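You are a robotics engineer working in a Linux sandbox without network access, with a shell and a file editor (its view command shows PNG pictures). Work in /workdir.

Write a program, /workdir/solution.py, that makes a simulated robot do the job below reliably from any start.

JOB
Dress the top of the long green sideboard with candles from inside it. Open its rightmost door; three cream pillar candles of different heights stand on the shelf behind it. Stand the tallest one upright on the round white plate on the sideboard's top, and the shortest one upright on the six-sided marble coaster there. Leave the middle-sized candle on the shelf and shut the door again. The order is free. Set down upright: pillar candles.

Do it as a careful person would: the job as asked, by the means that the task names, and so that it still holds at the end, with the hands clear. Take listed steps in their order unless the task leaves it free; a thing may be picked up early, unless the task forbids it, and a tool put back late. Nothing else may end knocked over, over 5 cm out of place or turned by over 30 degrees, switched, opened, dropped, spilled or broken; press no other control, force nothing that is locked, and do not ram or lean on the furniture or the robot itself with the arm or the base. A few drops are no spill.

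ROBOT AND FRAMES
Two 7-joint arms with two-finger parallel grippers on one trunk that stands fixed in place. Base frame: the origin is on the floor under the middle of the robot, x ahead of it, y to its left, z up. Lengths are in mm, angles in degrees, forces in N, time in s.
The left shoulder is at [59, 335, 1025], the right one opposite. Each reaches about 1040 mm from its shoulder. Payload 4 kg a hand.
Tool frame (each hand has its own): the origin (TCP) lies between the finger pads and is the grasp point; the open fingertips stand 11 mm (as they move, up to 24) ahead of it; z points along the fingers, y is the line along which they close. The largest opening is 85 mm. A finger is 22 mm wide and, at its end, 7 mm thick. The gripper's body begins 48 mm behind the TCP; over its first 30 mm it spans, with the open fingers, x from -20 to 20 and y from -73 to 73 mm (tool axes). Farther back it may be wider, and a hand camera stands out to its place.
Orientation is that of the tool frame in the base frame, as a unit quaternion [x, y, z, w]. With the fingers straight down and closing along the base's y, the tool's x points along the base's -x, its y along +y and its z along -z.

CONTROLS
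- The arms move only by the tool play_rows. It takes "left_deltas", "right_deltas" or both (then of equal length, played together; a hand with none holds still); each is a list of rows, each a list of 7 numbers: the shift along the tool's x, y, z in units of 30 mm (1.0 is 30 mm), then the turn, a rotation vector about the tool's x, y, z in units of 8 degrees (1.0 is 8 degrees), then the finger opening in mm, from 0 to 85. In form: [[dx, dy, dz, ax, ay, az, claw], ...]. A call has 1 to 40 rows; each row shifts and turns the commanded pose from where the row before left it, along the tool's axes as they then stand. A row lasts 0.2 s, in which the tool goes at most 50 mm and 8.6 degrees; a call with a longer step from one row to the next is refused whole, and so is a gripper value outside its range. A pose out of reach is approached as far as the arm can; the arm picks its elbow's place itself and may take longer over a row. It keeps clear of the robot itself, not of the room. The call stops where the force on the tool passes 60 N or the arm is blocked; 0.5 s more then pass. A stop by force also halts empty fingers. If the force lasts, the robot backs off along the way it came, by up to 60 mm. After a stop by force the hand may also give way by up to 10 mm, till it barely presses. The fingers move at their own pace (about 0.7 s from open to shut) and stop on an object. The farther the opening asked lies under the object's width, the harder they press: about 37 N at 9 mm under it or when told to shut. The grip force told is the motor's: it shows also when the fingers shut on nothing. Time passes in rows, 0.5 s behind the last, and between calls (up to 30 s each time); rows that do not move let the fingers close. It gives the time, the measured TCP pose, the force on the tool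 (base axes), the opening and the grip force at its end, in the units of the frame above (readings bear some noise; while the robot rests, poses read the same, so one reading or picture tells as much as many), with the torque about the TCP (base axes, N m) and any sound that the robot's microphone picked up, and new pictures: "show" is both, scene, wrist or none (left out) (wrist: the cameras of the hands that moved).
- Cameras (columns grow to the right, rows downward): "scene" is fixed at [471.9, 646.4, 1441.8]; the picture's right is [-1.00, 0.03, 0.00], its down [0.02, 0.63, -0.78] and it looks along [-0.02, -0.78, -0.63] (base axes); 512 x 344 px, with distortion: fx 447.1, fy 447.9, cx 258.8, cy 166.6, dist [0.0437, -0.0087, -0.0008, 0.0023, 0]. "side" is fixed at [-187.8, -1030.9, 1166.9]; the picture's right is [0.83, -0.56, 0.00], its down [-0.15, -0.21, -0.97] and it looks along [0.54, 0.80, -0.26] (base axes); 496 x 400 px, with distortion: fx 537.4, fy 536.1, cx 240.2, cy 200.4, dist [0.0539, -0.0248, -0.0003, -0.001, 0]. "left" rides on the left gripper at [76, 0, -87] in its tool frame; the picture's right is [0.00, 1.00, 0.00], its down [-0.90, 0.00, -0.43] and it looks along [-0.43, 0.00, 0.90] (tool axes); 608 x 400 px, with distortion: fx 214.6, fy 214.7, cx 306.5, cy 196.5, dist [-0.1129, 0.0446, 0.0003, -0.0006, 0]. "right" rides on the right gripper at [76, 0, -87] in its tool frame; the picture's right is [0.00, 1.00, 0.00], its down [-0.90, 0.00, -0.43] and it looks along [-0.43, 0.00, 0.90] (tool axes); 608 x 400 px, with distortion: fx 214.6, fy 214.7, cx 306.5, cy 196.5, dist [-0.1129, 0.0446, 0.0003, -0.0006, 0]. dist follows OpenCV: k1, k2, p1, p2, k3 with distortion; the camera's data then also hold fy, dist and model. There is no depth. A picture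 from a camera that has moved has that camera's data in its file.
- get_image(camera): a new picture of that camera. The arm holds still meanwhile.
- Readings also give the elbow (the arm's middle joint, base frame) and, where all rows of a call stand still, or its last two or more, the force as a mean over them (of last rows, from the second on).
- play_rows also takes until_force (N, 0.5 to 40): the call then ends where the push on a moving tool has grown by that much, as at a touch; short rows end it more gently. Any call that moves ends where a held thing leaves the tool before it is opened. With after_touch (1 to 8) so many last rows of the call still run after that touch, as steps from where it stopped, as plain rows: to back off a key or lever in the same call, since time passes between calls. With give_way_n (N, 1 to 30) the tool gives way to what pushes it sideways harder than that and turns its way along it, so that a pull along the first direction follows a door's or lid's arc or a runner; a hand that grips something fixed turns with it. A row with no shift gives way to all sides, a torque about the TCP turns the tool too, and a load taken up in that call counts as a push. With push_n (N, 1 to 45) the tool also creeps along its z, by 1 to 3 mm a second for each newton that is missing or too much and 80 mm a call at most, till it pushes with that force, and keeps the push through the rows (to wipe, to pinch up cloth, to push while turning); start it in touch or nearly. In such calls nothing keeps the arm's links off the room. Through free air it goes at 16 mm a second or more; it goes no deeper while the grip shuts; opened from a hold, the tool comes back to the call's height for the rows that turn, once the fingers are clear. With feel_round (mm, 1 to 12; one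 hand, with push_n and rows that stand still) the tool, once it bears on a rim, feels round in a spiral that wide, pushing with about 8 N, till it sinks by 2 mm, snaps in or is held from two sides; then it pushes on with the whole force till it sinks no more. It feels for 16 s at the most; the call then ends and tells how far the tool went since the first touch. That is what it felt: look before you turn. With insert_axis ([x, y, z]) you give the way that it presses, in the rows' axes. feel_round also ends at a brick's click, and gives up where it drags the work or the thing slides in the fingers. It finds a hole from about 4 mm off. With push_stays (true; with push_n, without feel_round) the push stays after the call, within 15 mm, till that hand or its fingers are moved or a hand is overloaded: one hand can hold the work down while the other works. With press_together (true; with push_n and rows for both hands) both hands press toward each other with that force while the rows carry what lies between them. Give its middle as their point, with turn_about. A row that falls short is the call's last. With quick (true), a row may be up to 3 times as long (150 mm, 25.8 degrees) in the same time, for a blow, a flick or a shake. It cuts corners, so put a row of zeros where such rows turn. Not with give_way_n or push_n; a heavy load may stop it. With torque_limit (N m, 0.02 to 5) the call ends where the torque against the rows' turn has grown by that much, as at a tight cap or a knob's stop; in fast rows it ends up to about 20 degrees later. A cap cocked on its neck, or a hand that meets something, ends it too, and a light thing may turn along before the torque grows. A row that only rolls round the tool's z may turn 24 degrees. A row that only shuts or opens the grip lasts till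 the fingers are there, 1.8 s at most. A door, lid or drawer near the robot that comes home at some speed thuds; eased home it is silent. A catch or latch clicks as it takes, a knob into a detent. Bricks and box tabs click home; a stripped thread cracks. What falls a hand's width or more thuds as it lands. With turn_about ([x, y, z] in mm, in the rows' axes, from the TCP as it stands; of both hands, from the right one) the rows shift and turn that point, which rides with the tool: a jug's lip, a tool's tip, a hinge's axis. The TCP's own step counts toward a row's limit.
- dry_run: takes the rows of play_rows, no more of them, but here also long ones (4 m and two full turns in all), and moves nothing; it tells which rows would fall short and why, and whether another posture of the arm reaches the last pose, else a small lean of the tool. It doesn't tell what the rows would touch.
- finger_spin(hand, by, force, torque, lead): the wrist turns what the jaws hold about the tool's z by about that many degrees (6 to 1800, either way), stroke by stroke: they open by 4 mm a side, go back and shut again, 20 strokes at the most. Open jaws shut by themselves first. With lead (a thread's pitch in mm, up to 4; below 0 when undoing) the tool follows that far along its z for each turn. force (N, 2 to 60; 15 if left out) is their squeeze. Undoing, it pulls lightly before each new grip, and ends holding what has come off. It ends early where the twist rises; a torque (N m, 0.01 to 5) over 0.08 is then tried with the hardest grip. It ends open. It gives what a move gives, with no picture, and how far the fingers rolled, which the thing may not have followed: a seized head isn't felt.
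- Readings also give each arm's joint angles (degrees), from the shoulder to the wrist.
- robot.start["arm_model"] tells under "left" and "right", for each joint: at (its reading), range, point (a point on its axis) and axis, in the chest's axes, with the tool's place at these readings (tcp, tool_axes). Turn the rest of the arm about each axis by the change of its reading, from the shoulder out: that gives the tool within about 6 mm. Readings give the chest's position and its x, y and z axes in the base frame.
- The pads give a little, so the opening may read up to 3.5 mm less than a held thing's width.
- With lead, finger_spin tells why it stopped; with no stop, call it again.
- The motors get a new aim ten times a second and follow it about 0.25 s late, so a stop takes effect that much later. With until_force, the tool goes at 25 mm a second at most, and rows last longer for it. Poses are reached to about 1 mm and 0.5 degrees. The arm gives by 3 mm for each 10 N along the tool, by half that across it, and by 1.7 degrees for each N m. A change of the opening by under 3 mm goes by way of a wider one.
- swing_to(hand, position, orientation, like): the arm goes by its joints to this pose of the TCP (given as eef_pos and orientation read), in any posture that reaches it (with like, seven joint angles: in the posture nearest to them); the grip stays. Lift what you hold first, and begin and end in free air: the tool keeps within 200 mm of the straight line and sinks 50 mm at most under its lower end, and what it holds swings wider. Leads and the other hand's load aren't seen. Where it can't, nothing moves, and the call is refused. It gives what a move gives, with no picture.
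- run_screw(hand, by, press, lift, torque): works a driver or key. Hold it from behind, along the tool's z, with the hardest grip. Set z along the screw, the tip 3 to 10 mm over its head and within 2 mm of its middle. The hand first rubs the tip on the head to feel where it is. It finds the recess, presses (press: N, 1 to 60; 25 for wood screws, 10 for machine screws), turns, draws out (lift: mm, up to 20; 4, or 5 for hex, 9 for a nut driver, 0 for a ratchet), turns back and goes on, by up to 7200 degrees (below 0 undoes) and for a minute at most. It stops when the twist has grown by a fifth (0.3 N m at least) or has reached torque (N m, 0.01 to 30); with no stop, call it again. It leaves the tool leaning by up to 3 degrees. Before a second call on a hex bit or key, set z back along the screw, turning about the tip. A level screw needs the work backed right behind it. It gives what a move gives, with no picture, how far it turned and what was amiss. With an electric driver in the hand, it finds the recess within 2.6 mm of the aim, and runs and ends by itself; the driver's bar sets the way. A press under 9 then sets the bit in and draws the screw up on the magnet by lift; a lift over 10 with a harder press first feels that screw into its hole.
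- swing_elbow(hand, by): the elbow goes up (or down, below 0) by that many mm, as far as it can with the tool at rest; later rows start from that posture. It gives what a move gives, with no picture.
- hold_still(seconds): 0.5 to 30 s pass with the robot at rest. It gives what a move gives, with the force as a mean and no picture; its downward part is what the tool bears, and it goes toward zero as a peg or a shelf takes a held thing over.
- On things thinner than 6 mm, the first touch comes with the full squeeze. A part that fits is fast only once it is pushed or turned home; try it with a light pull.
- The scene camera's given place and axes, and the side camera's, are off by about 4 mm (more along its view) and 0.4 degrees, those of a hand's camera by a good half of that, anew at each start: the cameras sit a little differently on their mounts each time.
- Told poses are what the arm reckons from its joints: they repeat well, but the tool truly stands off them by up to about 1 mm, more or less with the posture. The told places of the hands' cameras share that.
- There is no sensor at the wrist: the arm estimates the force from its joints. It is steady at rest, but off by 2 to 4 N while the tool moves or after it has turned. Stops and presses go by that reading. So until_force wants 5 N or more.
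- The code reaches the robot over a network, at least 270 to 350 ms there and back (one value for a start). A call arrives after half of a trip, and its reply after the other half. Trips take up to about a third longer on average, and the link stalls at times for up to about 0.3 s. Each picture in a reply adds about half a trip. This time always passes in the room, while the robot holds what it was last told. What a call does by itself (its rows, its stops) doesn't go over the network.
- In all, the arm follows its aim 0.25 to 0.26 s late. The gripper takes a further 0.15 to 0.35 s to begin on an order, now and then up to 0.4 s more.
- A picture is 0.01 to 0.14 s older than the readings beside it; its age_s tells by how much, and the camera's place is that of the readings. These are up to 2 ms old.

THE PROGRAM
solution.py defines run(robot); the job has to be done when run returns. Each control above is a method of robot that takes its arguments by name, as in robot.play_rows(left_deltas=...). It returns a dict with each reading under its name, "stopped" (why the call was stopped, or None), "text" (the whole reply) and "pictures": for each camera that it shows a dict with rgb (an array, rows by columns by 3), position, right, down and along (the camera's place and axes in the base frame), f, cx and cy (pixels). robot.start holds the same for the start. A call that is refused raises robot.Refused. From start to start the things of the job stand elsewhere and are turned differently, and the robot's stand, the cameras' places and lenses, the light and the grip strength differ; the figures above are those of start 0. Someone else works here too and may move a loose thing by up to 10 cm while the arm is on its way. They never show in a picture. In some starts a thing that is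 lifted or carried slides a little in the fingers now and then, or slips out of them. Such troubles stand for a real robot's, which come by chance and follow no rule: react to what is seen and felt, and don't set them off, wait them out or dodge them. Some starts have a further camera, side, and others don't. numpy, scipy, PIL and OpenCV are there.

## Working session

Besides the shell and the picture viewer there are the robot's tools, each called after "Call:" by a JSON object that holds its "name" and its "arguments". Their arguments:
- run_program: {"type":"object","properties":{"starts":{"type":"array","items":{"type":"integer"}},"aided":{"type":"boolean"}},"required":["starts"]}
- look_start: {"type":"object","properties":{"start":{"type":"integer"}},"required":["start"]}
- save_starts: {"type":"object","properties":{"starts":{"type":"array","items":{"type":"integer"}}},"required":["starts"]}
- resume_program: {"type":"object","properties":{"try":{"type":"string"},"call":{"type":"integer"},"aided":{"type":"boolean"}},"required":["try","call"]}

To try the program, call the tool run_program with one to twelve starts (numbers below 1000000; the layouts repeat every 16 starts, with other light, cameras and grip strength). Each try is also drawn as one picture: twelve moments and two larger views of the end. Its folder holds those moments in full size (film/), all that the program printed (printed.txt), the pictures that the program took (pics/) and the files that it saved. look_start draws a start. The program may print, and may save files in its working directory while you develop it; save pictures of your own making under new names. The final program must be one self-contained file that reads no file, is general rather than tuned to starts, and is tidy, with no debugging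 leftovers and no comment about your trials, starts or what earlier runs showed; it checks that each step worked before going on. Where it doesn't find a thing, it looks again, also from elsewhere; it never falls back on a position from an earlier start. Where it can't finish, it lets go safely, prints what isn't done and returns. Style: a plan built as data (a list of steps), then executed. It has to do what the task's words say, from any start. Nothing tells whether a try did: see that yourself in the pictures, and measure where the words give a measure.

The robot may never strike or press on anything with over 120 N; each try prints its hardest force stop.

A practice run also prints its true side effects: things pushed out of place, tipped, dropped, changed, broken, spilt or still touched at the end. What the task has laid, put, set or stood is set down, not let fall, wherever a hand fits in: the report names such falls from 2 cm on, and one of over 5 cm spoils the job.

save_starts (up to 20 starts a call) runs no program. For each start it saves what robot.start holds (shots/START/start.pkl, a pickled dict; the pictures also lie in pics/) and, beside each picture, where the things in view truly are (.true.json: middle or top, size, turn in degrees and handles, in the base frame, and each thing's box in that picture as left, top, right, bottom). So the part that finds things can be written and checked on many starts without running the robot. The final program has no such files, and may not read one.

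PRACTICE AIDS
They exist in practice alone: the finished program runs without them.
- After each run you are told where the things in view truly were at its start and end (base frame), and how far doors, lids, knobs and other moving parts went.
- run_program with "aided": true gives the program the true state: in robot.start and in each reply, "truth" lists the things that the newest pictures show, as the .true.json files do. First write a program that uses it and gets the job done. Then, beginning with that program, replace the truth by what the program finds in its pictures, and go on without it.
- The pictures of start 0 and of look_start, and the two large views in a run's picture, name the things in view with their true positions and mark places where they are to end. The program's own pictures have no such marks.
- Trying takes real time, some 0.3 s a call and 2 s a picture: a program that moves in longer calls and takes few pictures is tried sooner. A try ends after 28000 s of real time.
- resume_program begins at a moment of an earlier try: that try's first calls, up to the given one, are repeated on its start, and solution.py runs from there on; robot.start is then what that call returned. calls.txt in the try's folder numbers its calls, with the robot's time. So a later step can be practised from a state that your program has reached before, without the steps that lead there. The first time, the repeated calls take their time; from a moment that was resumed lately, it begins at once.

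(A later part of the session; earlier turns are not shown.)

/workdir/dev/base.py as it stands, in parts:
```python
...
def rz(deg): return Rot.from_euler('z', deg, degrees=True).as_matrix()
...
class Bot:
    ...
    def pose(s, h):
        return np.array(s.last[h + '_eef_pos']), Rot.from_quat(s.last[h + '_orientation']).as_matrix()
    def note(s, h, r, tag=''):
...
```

View /workdir/pics/z.png

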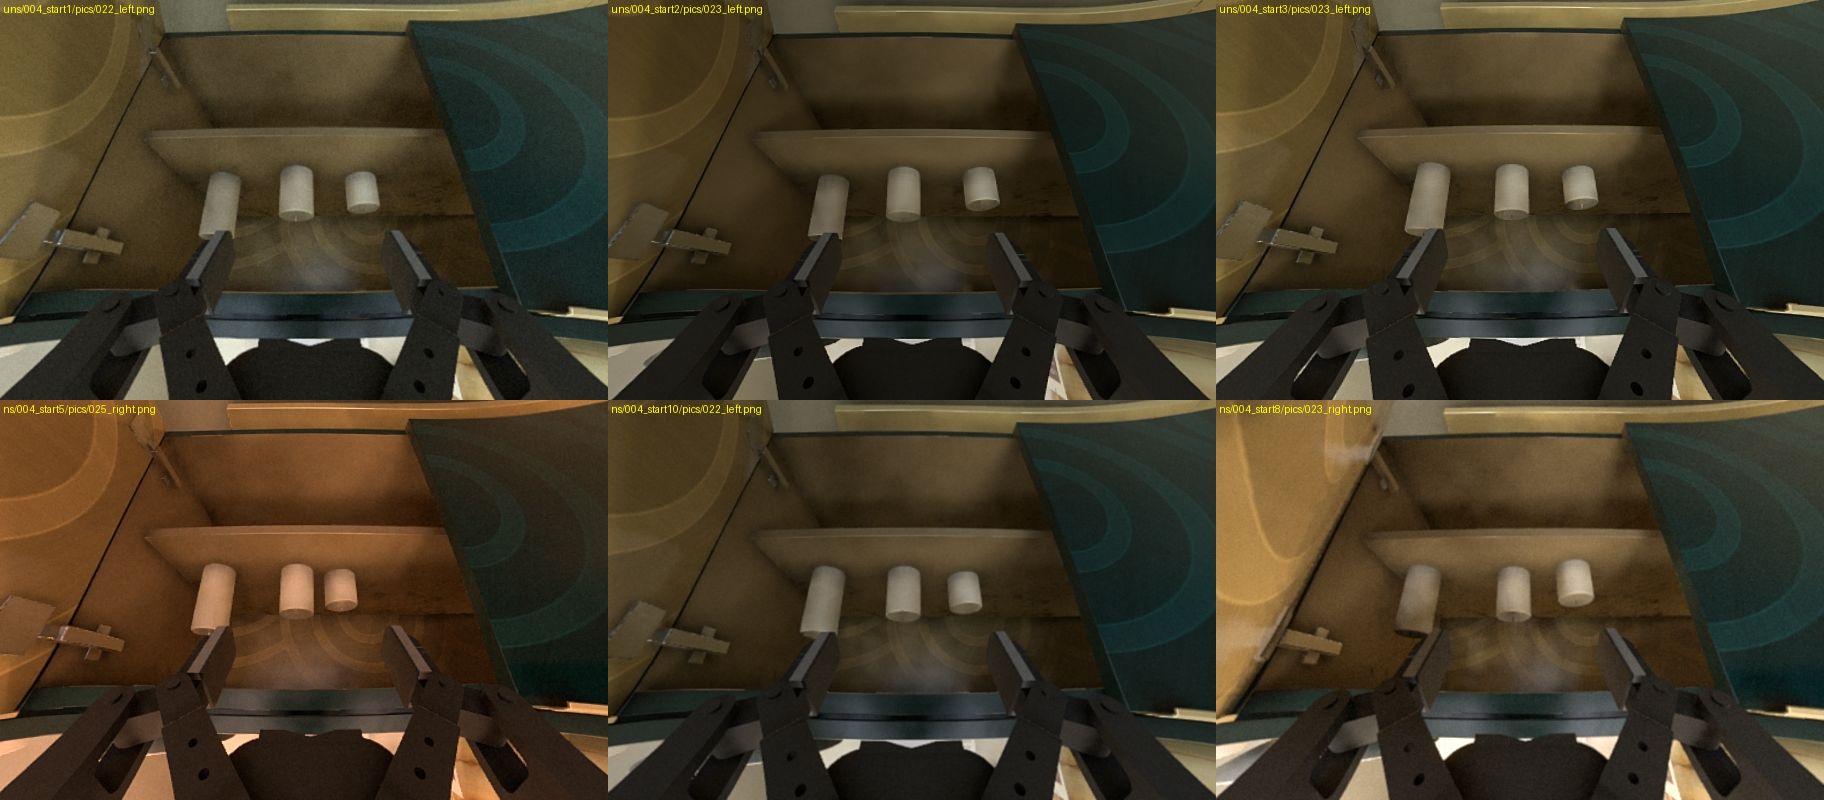

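```bash
cd /workdir/dev && cat > kin0.py <<'EOF'
import numpy as np, pickle, re, glob, json
from scipy.spatial.transform import Rotation as Rot
class Chain:
    def __init__(s, m, chest):
        s.at=np.radians(m['at']); s.pt=np.array(m['point'])+chest; s.ax=np.array(m['axis']); s.ax/=np.linalg.norm(s.ax,axis=1)[:,None]
        s.tcp=np.array(m['tcp'])+chest; s.R=np.array(m['tool_axes']).T
    def fk(s,q):
        R=np.eye(3); t=np.zeros(3); P=[];A=[]
        for i in range(7):
            P.append(R@s.pt[i]+t); A.append(R@s.ax[i])
            Ri=Rot.from_rotvec(s.ax[i]*(q[i]-s.at[i])).as_matrix()
            t=t+R@(s.pt[i]-Ri@s.pt[i]); R=R@Ri
        p=R@s.tcp+t; P=np.array(P);A=np.array(A)
        J=np.vstack([np.cross(A,p-P).T/1000,A.T])
        return p,R@s.R,J,P
if __name__=='__main__':
    np.set_printoptions(precision=1,suppress=True,linewidth=200)
    for st in [1,2,3,5,10]:
        d=pickle.load(open(f'../shots/{st}/start.pkl','rb'))
        C={h:Chain(d['arm_model'][h],np.array(d['chest position'])) for h in('left','right')}
        q={h:C[h].at.copy() for h in C}
        for l in open(f'../runs/004_start{st}/printed.txt'):
            m=re.match(r'(move|claw) t \S+ (\w+) (\[.*?\]).* q (\[.*?\]) elb (\[.*?\])',l)
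            if not m: continue
            h=m[2]; q1=np.radians(json.loads(m[4])); c=C[h]
            p1,R1,J1,P1=c.fk(q1); qq=q[h].copy(); p0,R0,_,_=c.fk(qq)
            w=Rot.from_matrix(R1@R0.T).as_rotvec()
            for k in np.linspace(0,1,41)[1:]:
                for it in range(2):
                    p,R,J,_=c.fk(qq)
                    e=np.r_[(p0+k*(p1-p0)-p)/1000,Rot.from_matrix(Rot.from_rotvec(k*w).as_matrix()@R0@R.T).as_rotvec()]
                    qq+=np.linalg.pinv(J)@e
            if m[1]=='move': print(st,h[0],'fkerr %.1f'%np.linalg.norm(p1-json.loads(m[3])),'move',np.degrees(q1-q[h]).round(),'err',np.degrees(q1-qq).round())
            q[h]=q1
EOF
python3 kin0.py | sed 's/\. / /g; s/  */ /g' | awk 'NR<=13 || (NR>=40 && NR<=54)'
```

```text
1 r fkerr 0.4 move [-76 -5 -46 6 6 16 33.] err [-25 17 -50 -1 21 6 -22.]
1 l fkerr 0.5 move [ 5 3 3 -4 2 0 -0.] err [ 0 -0 0 0 -0 -0 0.]
1 l fkerr 0.4 move [ 0 12 12 15 21 -30 -11.] err [ 0 -0 0 0 -0 -0 0.]
1 l fkerr 0.4 move [ 4 10 6 -6 7 -5 -1.] err [-0 0 -0 -0 0 0 -0.]
1 l fkerr 0.4 move [ 0 -2 1 4 1 -2 -5.] err [ 0 -0 0 0 -0 -0 0.]
1 l fkerr 0.7 move [ 8 -10 7 24 9 -8 -46.] err [ 0 -0 0 0 -0 -0 0.]
1 l fkerr 0.6 move [ 18 -3 0 12 4 2 -45.] err [-0 0 -0 -0 0 0 -0.]
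1 l fkerr 0.4 move [ 22 3 -3 -6 -12 6 -28.] err [-0 0 -0 -0 0 0 -0.]
1 l fkerr 0.4 move [ 16 6 -1 -20 -14 9 -11.] err [-0 0 -0 -0 0 0 -0.]
1 l fkerr 0.8 move [-2 -6 -5 -2 -7 6 6.] err [ 0 -0 1 0 -0 -0 0.]
1 l fkerr 0.7 move [-47 -8 -8 23 33 -13 76.] err [-0 0 -0 -0 0 0 -0.]
1 l fkerr 0.5 move [ 19 21 26 -5 47 9 -39.] err [ 5 -4 8 0 -0 -6 -6.]
2 r fkerr 0.5 move [-75 -5 -45 7 6 15 33.] err [-23 16 -48 -1 20 6 -22.]
5 r fkerr 0.6 move [ 3 10 5 -5 5 -6 -1.] err [ 0 -0 0 0 -0 -0 0.]
5 r fkerr 0.6 move [-1 -1 -0 4 1 -2 0.] err [-0 0 -0 -0 0 0 -0.]
5 r fkerr 1.0 move [ -7 -11 1 31 12 -17 -1.] err [-0 0 -0 -0 0 0 -0.]
5 r fkerr 0.4 move [ -6 -9 9 23 22 -17 -1.] err [ 1 -0 1 0 -0 -1 0.]
5 r fkerr 0.9 move [-25 -1 3 11 39 -6 2.] err [ 1 -0 1 0 3 -1 -3.]
5 r fkerr 0.2 move [-10 -3 23 -8 22 -20 21.] err [ 0 -0 0 0 -0 -0 0.]
5 r fkerr 0.4 move [ -6 4 7 -18 15 -17 10.] err [-0 -0 -0 -0 0 0 -0.]
5 r fkerr 0.5 move [ 1 -9 3 -3 4 -12 -2.] err [-0 -0 -0 -0 0 0 -0.]
5 r fkerr 0.3 move [ 82 -6 21 15 -51 27 -100.] err [ 6 1 8 0 -8 -4 8.]
5 r fkerr 0.8 move [-58 40 -72 -5 41 65 -11.] err [-57 4 -79 -2 125 102 -81.]
10 r fkerr 0.9 move [-53 1 -30 -2 5 15 26.] err [ -7 12 -25 -0 14 6 -16.]
10 l fkerr 0.8 move [ 22 22 12 -12 15 -5 -7.] err [ 0 -0 0 0 -0 -0 0.]
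10 l fkerr 0.3 move [ -0 10 11 16 17 -32 -9.] err [ 0 -0 1 0 -1 -0 0.]
10 l fkerr 0.5 move [ 3 10 5 -5 7 -6 -2.] err [-0 0 -1 -0 1 0 -0.]
10 l fkerr 1.0 move [ 0 -1 1 3 0 -2 -4.] err [ 0 -0 0 0 -0 -0 0.]
```

```bash
cd /workdir/dev && cat > viz.py <<'EOF'
import numpy as np, pickle, cv2, json, glob
from base import rz
def K(p): return np.array([[p['f'],0,p['cx']],[0,p.get('fy',p['f']),p['cy']],[0,0,1.]])
def Rc(p): return np.array([p['right'],p['down'],p['along']],float)
def proj(p,X):
    c=(np.atleast_2d(X)-np.array(p['position']))@Rc(p).T
    return cv2.projectPoints(c.astype(float),np.zeros(3),np.zeros(3),K(p),np.array(p['dist'],float))[0][:,0]
def ray(p,uv):
    n=cv2.undistortPointsIter(np.array(uv,float).reshape(-1,1,2),K(p),np.array(p['dist'],float),None,None,(3,50,1e-9))[:,0]
    return np.c_[n,np.ones(len(n))]@Rc(p)
def onz(p,uv,z):
    d=ray(p,uv); o=np.array(p['position']); return o+d*((z-o[2])/d[:,2])[:,None]
def load(path):
    p=json.load(open(path[:-4]+'.json')); p['rgb']=cv2.imread(path)[...,::-1].copy(); return p
def frame(s):
    for f in glob.glob(f'/workdir/shots/{s%16}/pics/*.true.json'):
        for t in json.load(open(f))['things']:
            if t['name'].startswith('fourth'):
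                P=np.array(t['pivot']);H=np.array(t['handles'][0])
                return P,round((np.degrees(np.arctan2(*(H - P)[1::-1])) - 92.45) / 5) * 5
def box(lo,hi):
    c=[np.array([[lo,hi][i>>k&1][k] for k in range(3)],float) for i in range(8)]
    return [np.linspace(c[i],c[i^(1<<k)],12) for i in range(8) for k in range(3) if not i>>k&1]
def draw(p,lines,scale=2,gamma=.6,col=(0,255,0),im=None):
    if im is None:
        im=cv2.resize((255*(p['rgb']/255.)**gamma).astype(np.uint8),None,fx=scale,fy=scale,interpolation=cv2.INTER_CUBIC)
    for l in lines:
        c=(l-np.array(p['position']))@Rc(p).T
        l=l[(c[:,2]>10)&(np.hypot(c[:,0],c[:,1])<2*c[:,2])]
        if len(l)>1: cv2.polylines(im,[((proj(p,l)+.5)*scale*16-8).astype(np.int32)],False,col,1,cv2.LINE_AA,4)
    return im
def save(im,f='/workdir/pics/z.png'): cv2.imwrite(f,im[...,::-1])
EOF
python3 - <<'EOF'
import sys; sys.path.insert(0,'/workdir/dev')
from viz import *
np.set_printoptions(precision=0,suppress=True)
p=load('/workdir/shots/0/pics/000_scene.png'); print(onz(p,[(352,113),(440,112),(440,343)],740))
p=load('/workdir/shots/14/pics/000_scene.png'); print(onz(p,[(20,974-688),(257,812-688),(113,853-688)],740))
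# interior
p=load('/workdir/runs/004_start1/pics/022_left.png'); P,y=frame(1)
W=lambda L:[l@rz(y).T+P for l in L]
im=draw(p,W(box((15,0,475),(440,495,475))+box((-5,-5,740),(460,1000,760))+box((15,12,250),(440,1000,715))),2)
p=load('/workdir/runs/003_start0/pics/007_left.png'); P,y=frame(0)
im2=draw(p,W(box((-5,-5,740),(460,1000,760))+box((-5,0,234),(14,494,734))+box((-32,450,726),(10,484,737))),2)
save(np.vstack([im,im2]))
EOF
```

```text
[[ 166. -465.  740.]
 [ -89. -461.  740.]
 [ 159.  252.  740.]]
[[ 173. -450.  740.]
 [ 175.  467.  740.]
 [ -39.   -8.  740.]]
```

View /workdir/pics/z.png

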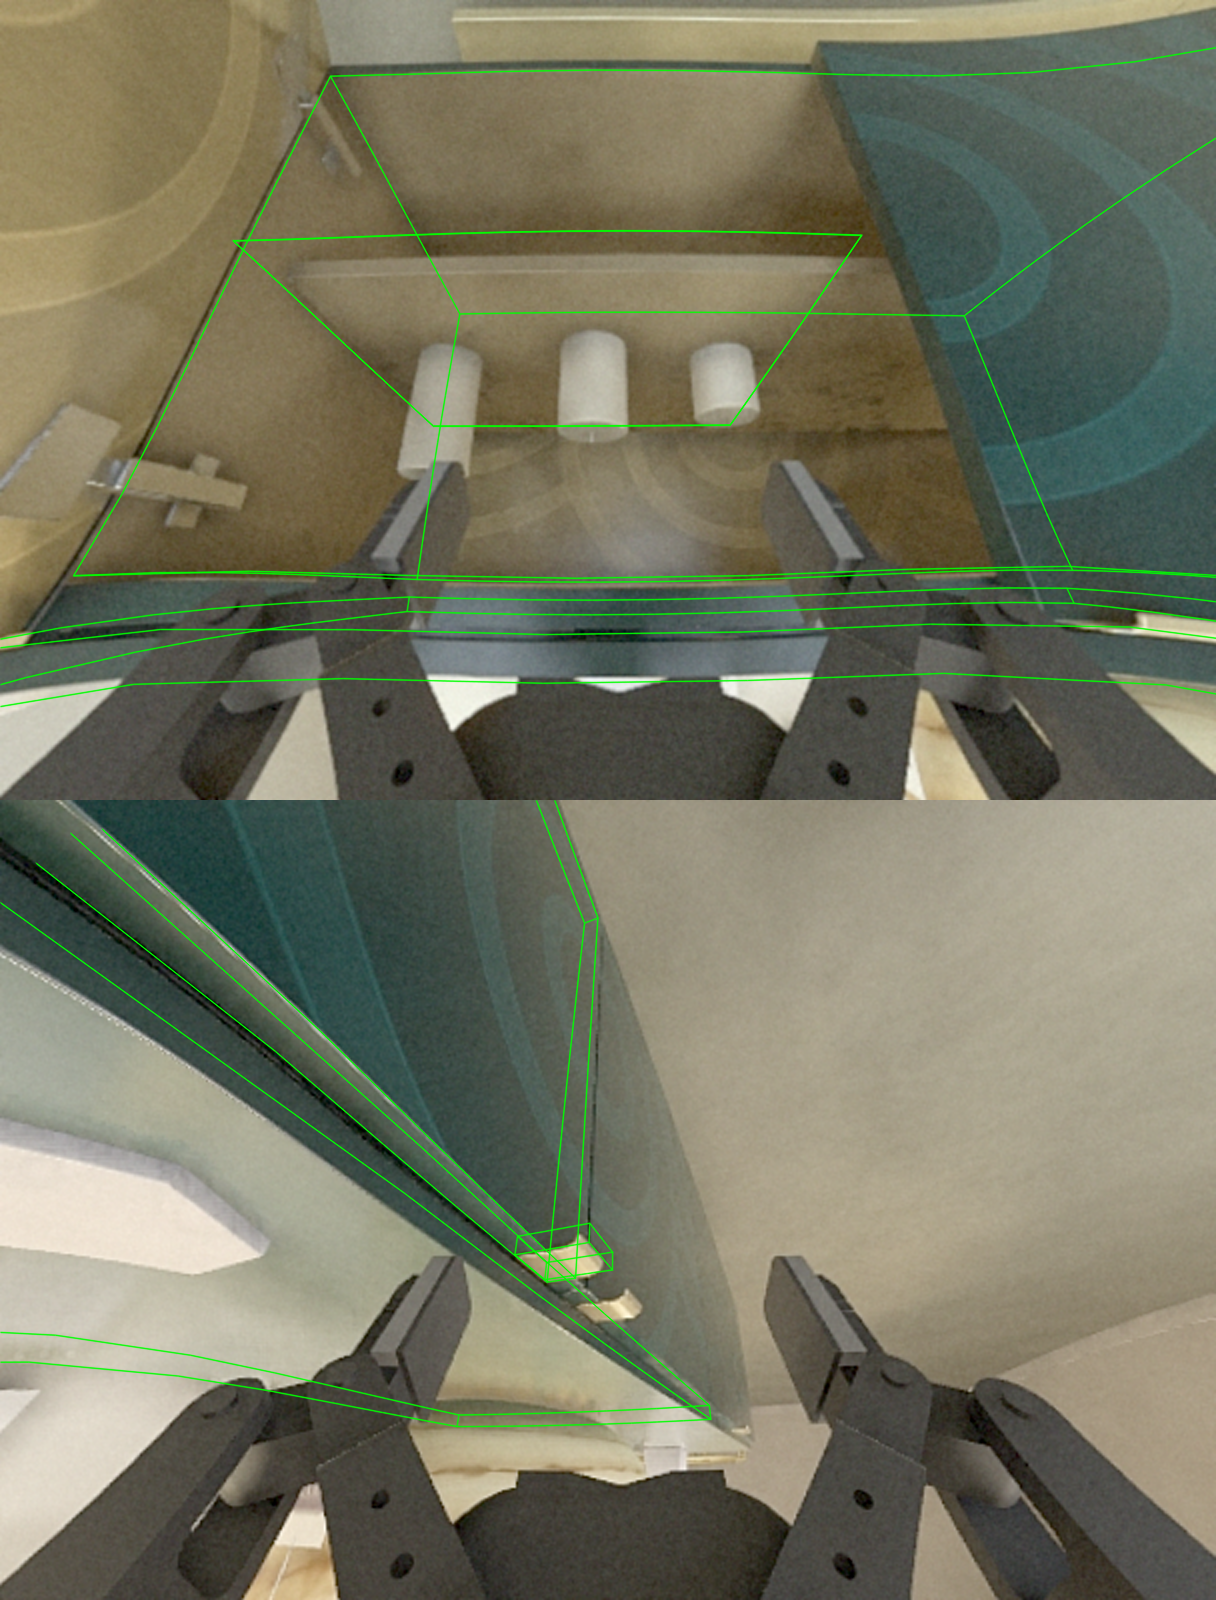

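```bash
cd /workdir/dev && python3 - <<'EOF'
from viz import *
from scipy.ndimage import gaussian_filter1d
from scipy.signal import find_peaks
S=8; u0,u1,z0,z1=-50,50,690,780
im=np.full(((z1-z0)*S,(u1-u0)*S,3),255,np.uint8); ims=[]
def fan(path,s,dv,im,col,tgt=(0,740),span=25):
    p=load(path);P,y=frame(s); c=rz(-y)@(np.array(p['position'])-P)
    a0=np.arctan2(tgt[1]-c[2],tgt[0]-c[0]); a=a0+np.radians(np.linspace(-span,span,1000)); r=np.hypot(tgt[1]-c[2],tgt[0]-c[0])
    acc=0
    for d in dv:
        X=np.c_[c[0]+r*np.cos(a),np.full(len(a),d),c[2]+r*np.sin(a)]@rz(y).T+P
        uv=proj(p,X).astype(np.float32); acc=acc+cv2.remap(np.sqrt(p['rgb'].astype(np.float32)),uv[None,:,0],uv[None,:,1],cv2.INTER_CUBIC)[0]
    g=np.linalg.norm(gaussian_filter1d(acc/len(dv),2,axis=0,order=1),axis=1)
    for k in find_peaks(g,height=0.06,distance=6)[0]:
        e=[(c[0]+t*np.cos(a[k]),c[2]+t*np.sin(a[k])) for t in(0,2000)]
        cv2.line(im,*[(int((u-u0)*S),int((z1-z)*S)) for u,z in e],col,2 if g[k]>.2 else 1,cv2.LINE_AA)
for dv in (np.arange(425,440),np.arange(462,472)):
    im=np.full(((z1-z0)*S,(u1-u0)*S,3),255,np.uint8)
    for k in range(u0,u1,10): cv2.line(im,((k-u0)*S,0),((k-u0)*S,2000),(210,210,210)); cv2.putText(im,str(k),((k-u0)*S,12),0,.4,(0,0,0))
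    for k in range(z0,z1,10): cv2.line(im,(0,(z1-k)*S),(2000,(z1-k)*S),(210,210,210)); cv2.putText(im,str(k),(0,(z1-k)*S),0,.4,(0,0,0))
    if dv[0]<440:
        fan('../runs/003_start0/pics/002_left.png',0,dv,im,(255,0,0))
        fan('../runs/003_start0/pics/004_left.png',0,dv,im,(0,160,0))
        fan('../runs/004_start1/pics/022_left.png',1,dv-130,im,(0,0,255))
        fan('../shots/4/pics/000_left.png',4,dv-30,im,(200,0,200),span=8)
    else:
        fan('../runs/003_start0/pics/002_left.png',0,dv,im,(255,0,0))
        fan('../runs/003_start0/pics/004_left.png',0,dv,im,(0,160,0))
        fan('../runs/003_start0/pics/012_left.png',0,dv,im,(0,0,255))
        fan('../shots/4/pics/000_left.png',4,dv,im,(200,0,200),span=8)
    ims.append(im)
save(np.hstack(ims))
EOF
```

```text
(no output)
```

View /workdir/pics/z.png

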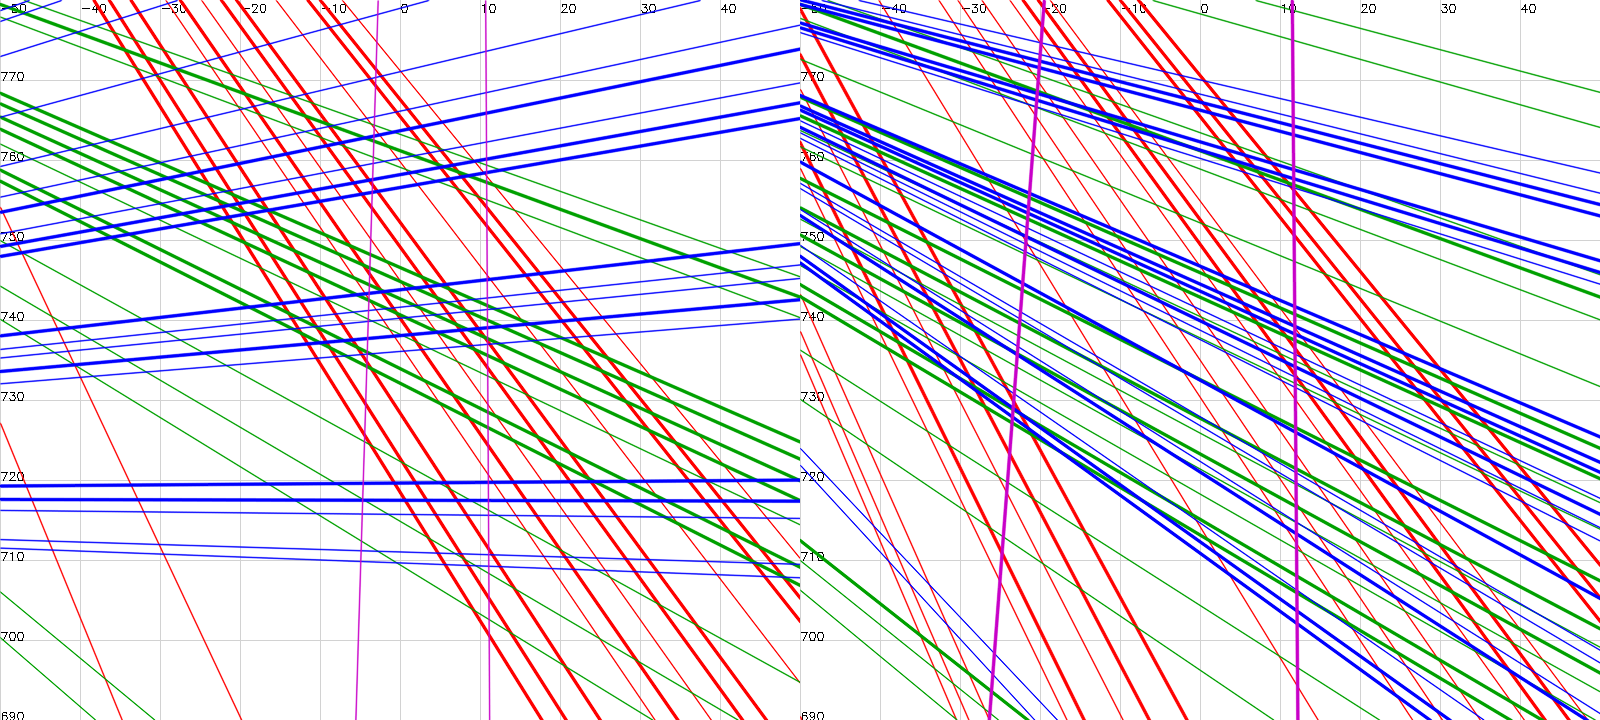

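```bash
cd /workdir/dev && python3 - <<'EOF'
from viz import *
from scipy.spatial.transform import Rotation as Rot
ims=[]
def ortho(s,cam,h,ax):
    d=pickle.load(open(f'../shots/{s}/start.pkl','rb')); p=d['pictures'][cam]
    t=np.array(d[h+'_eef_pos']);R=Rot.from_quat(d[h+'_orientation']).as_matrix()
    print(s,cam,(R.T@(p['position']-t)).round())
    a,z=np.meshgrid(np.arange(-130,130,.5),np.arange(-380,40,.5))
    L=np.zeros(a.shape+(3,)); L[...,ax]=a; L[...,2]=z
    uv=proj(p,L.reshape(-1,3)@R.T+t).reshape(a.shape+(2,)).astype(np.float32)
    im=cv2.remap((255*(p['rgb']/255.)**.55).astype(np.uint8),uv[...,0],uv[...,1],cv2.INTER_CUBIC)
    for k in range(-100,101,50): cv2.line(im,((k+130)*2,0),((k+130)*2,900),(0,255,0)); cv2.putText(im,str(k),((k+130)*2,12),0,.4,(255,0,0))
    for k in range(-350,41,50): cv2.line(im,(0,(k+380)*2),(900,(k+380)*2),(0,255,0)); cv2.putText(im,str(k),(0,(k+380)*2),0,.4,(255,0,0))
    ims.append(im)
ortho(2,'side','right',0); ortho(0,'scene','left',0); ortho(6,'side','right',0)
save(np.hstack(ims))
EOF
```

```text
2 side [ 184. -729.   17.]
0 scene [  30.  437. -405.]
6 side [  201. -1422.   -96.]
```

View /workdir/pics/z.png

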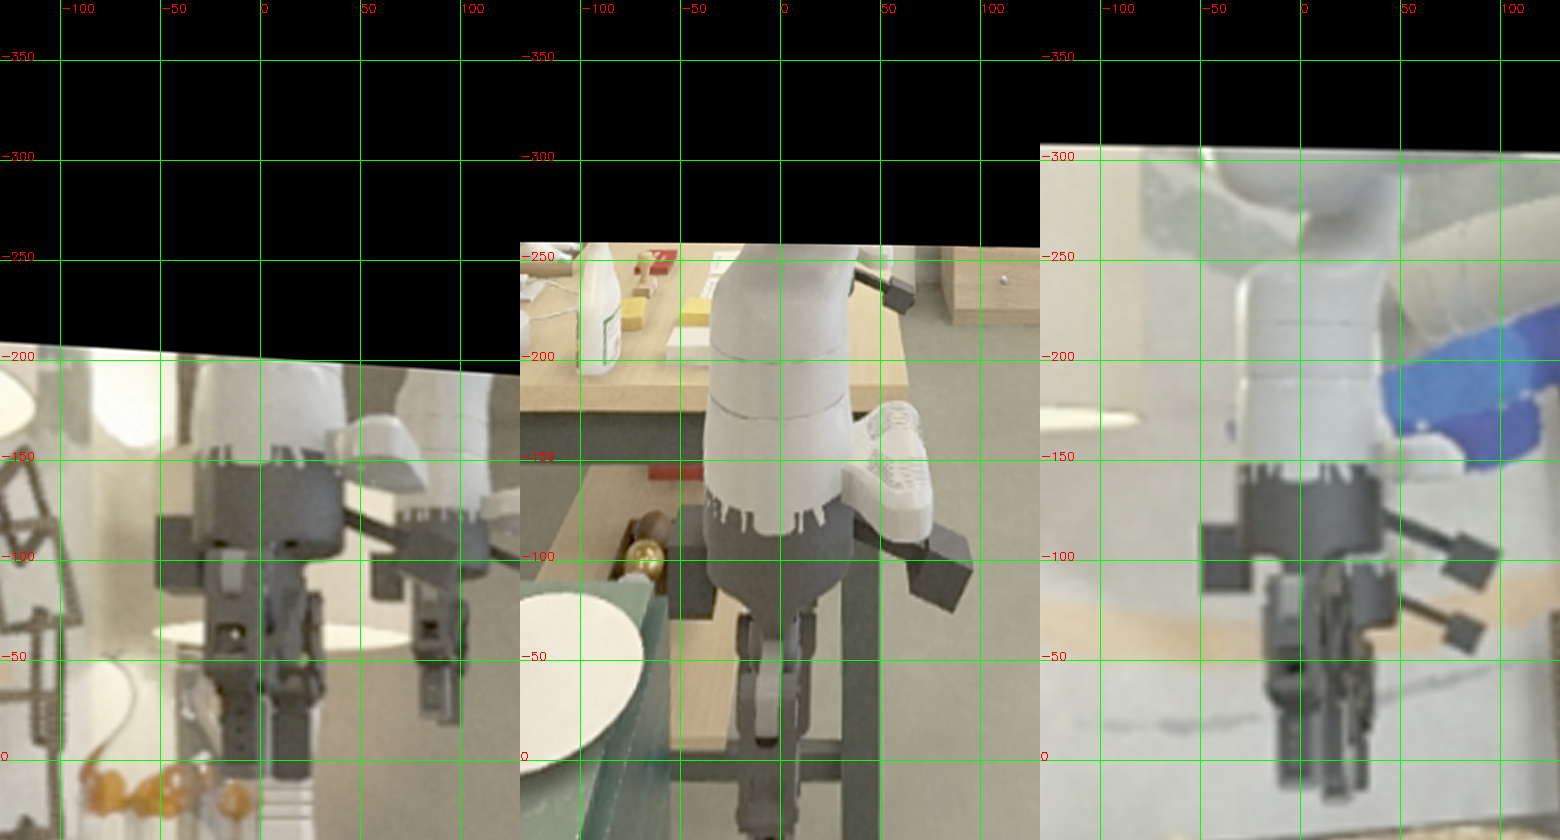

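```bash
cd /workdir/dev && python3 - <<'EOF'
from viz import *
np.set_printoptions(precision=0,suppress=True)
def tri(obs):
    A=0;b=0
    for s,cam,uv in obs:
        p=load(f'/workdir/shots/{s}/pics/000_{cam}.png');P,y=frame(s)
        d=rz(-y)@ray(p,[uv])[0];d/=np.linalg.norm(d);o=rz(-y)@(np.array(p['position'])-P)
        M=np.eye(3)-np.outer(d,d);A=A+M;b=b+M@o
    return np.linalg.solve(A,b)
print('corner far',tri([(0,'scene',(23,70)),(3,'scene',(65,408-344)),(10,'scene',(1135-1024,75))]))
print('corner near',tri([(0,'scene',(279,64)),(3,'scene',(303,418-344)),(0,'side',(430,347)),(3,'side',(347,688-400))]))
print('bottle',tri([(8,'scene',(503,45)),(10,'scene',(1232-1024,8))]))
ims=[]
for s,cam in [(13,'scene'),(8,'scene')]:
    p=load(f'/workdir/shots/{s}/pics/000_{cam}.png');P,y=frame(s)
    W=lambda L:[l@rz(y).T+P for l in L]
    a=np.linspace(0,6.29,40)
    ring=lambda c,ru,rv,z:[np.c_[c[0]+ru*np.cos(a),c[1]+rv*np.sin(a),np.full(40,z)]]
    ims.append(draw(p,W(box((11,-3,716),(460,2020,760))+box((210,218,760),(334,340,1265))+box((-330,-1500,0),(370,-430,900))+ring((272,279),205,205,1265)+ring((238,846),182,297,940))+box((-90,-465,695),(172,465,740)),1.7))
save(np.hstack(ims))
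EOF
```

```text
corner far [ 139.  290. 1131.]
corner near [-298. -354.  805.]
bottle [ 166. -376. 1085.]
```

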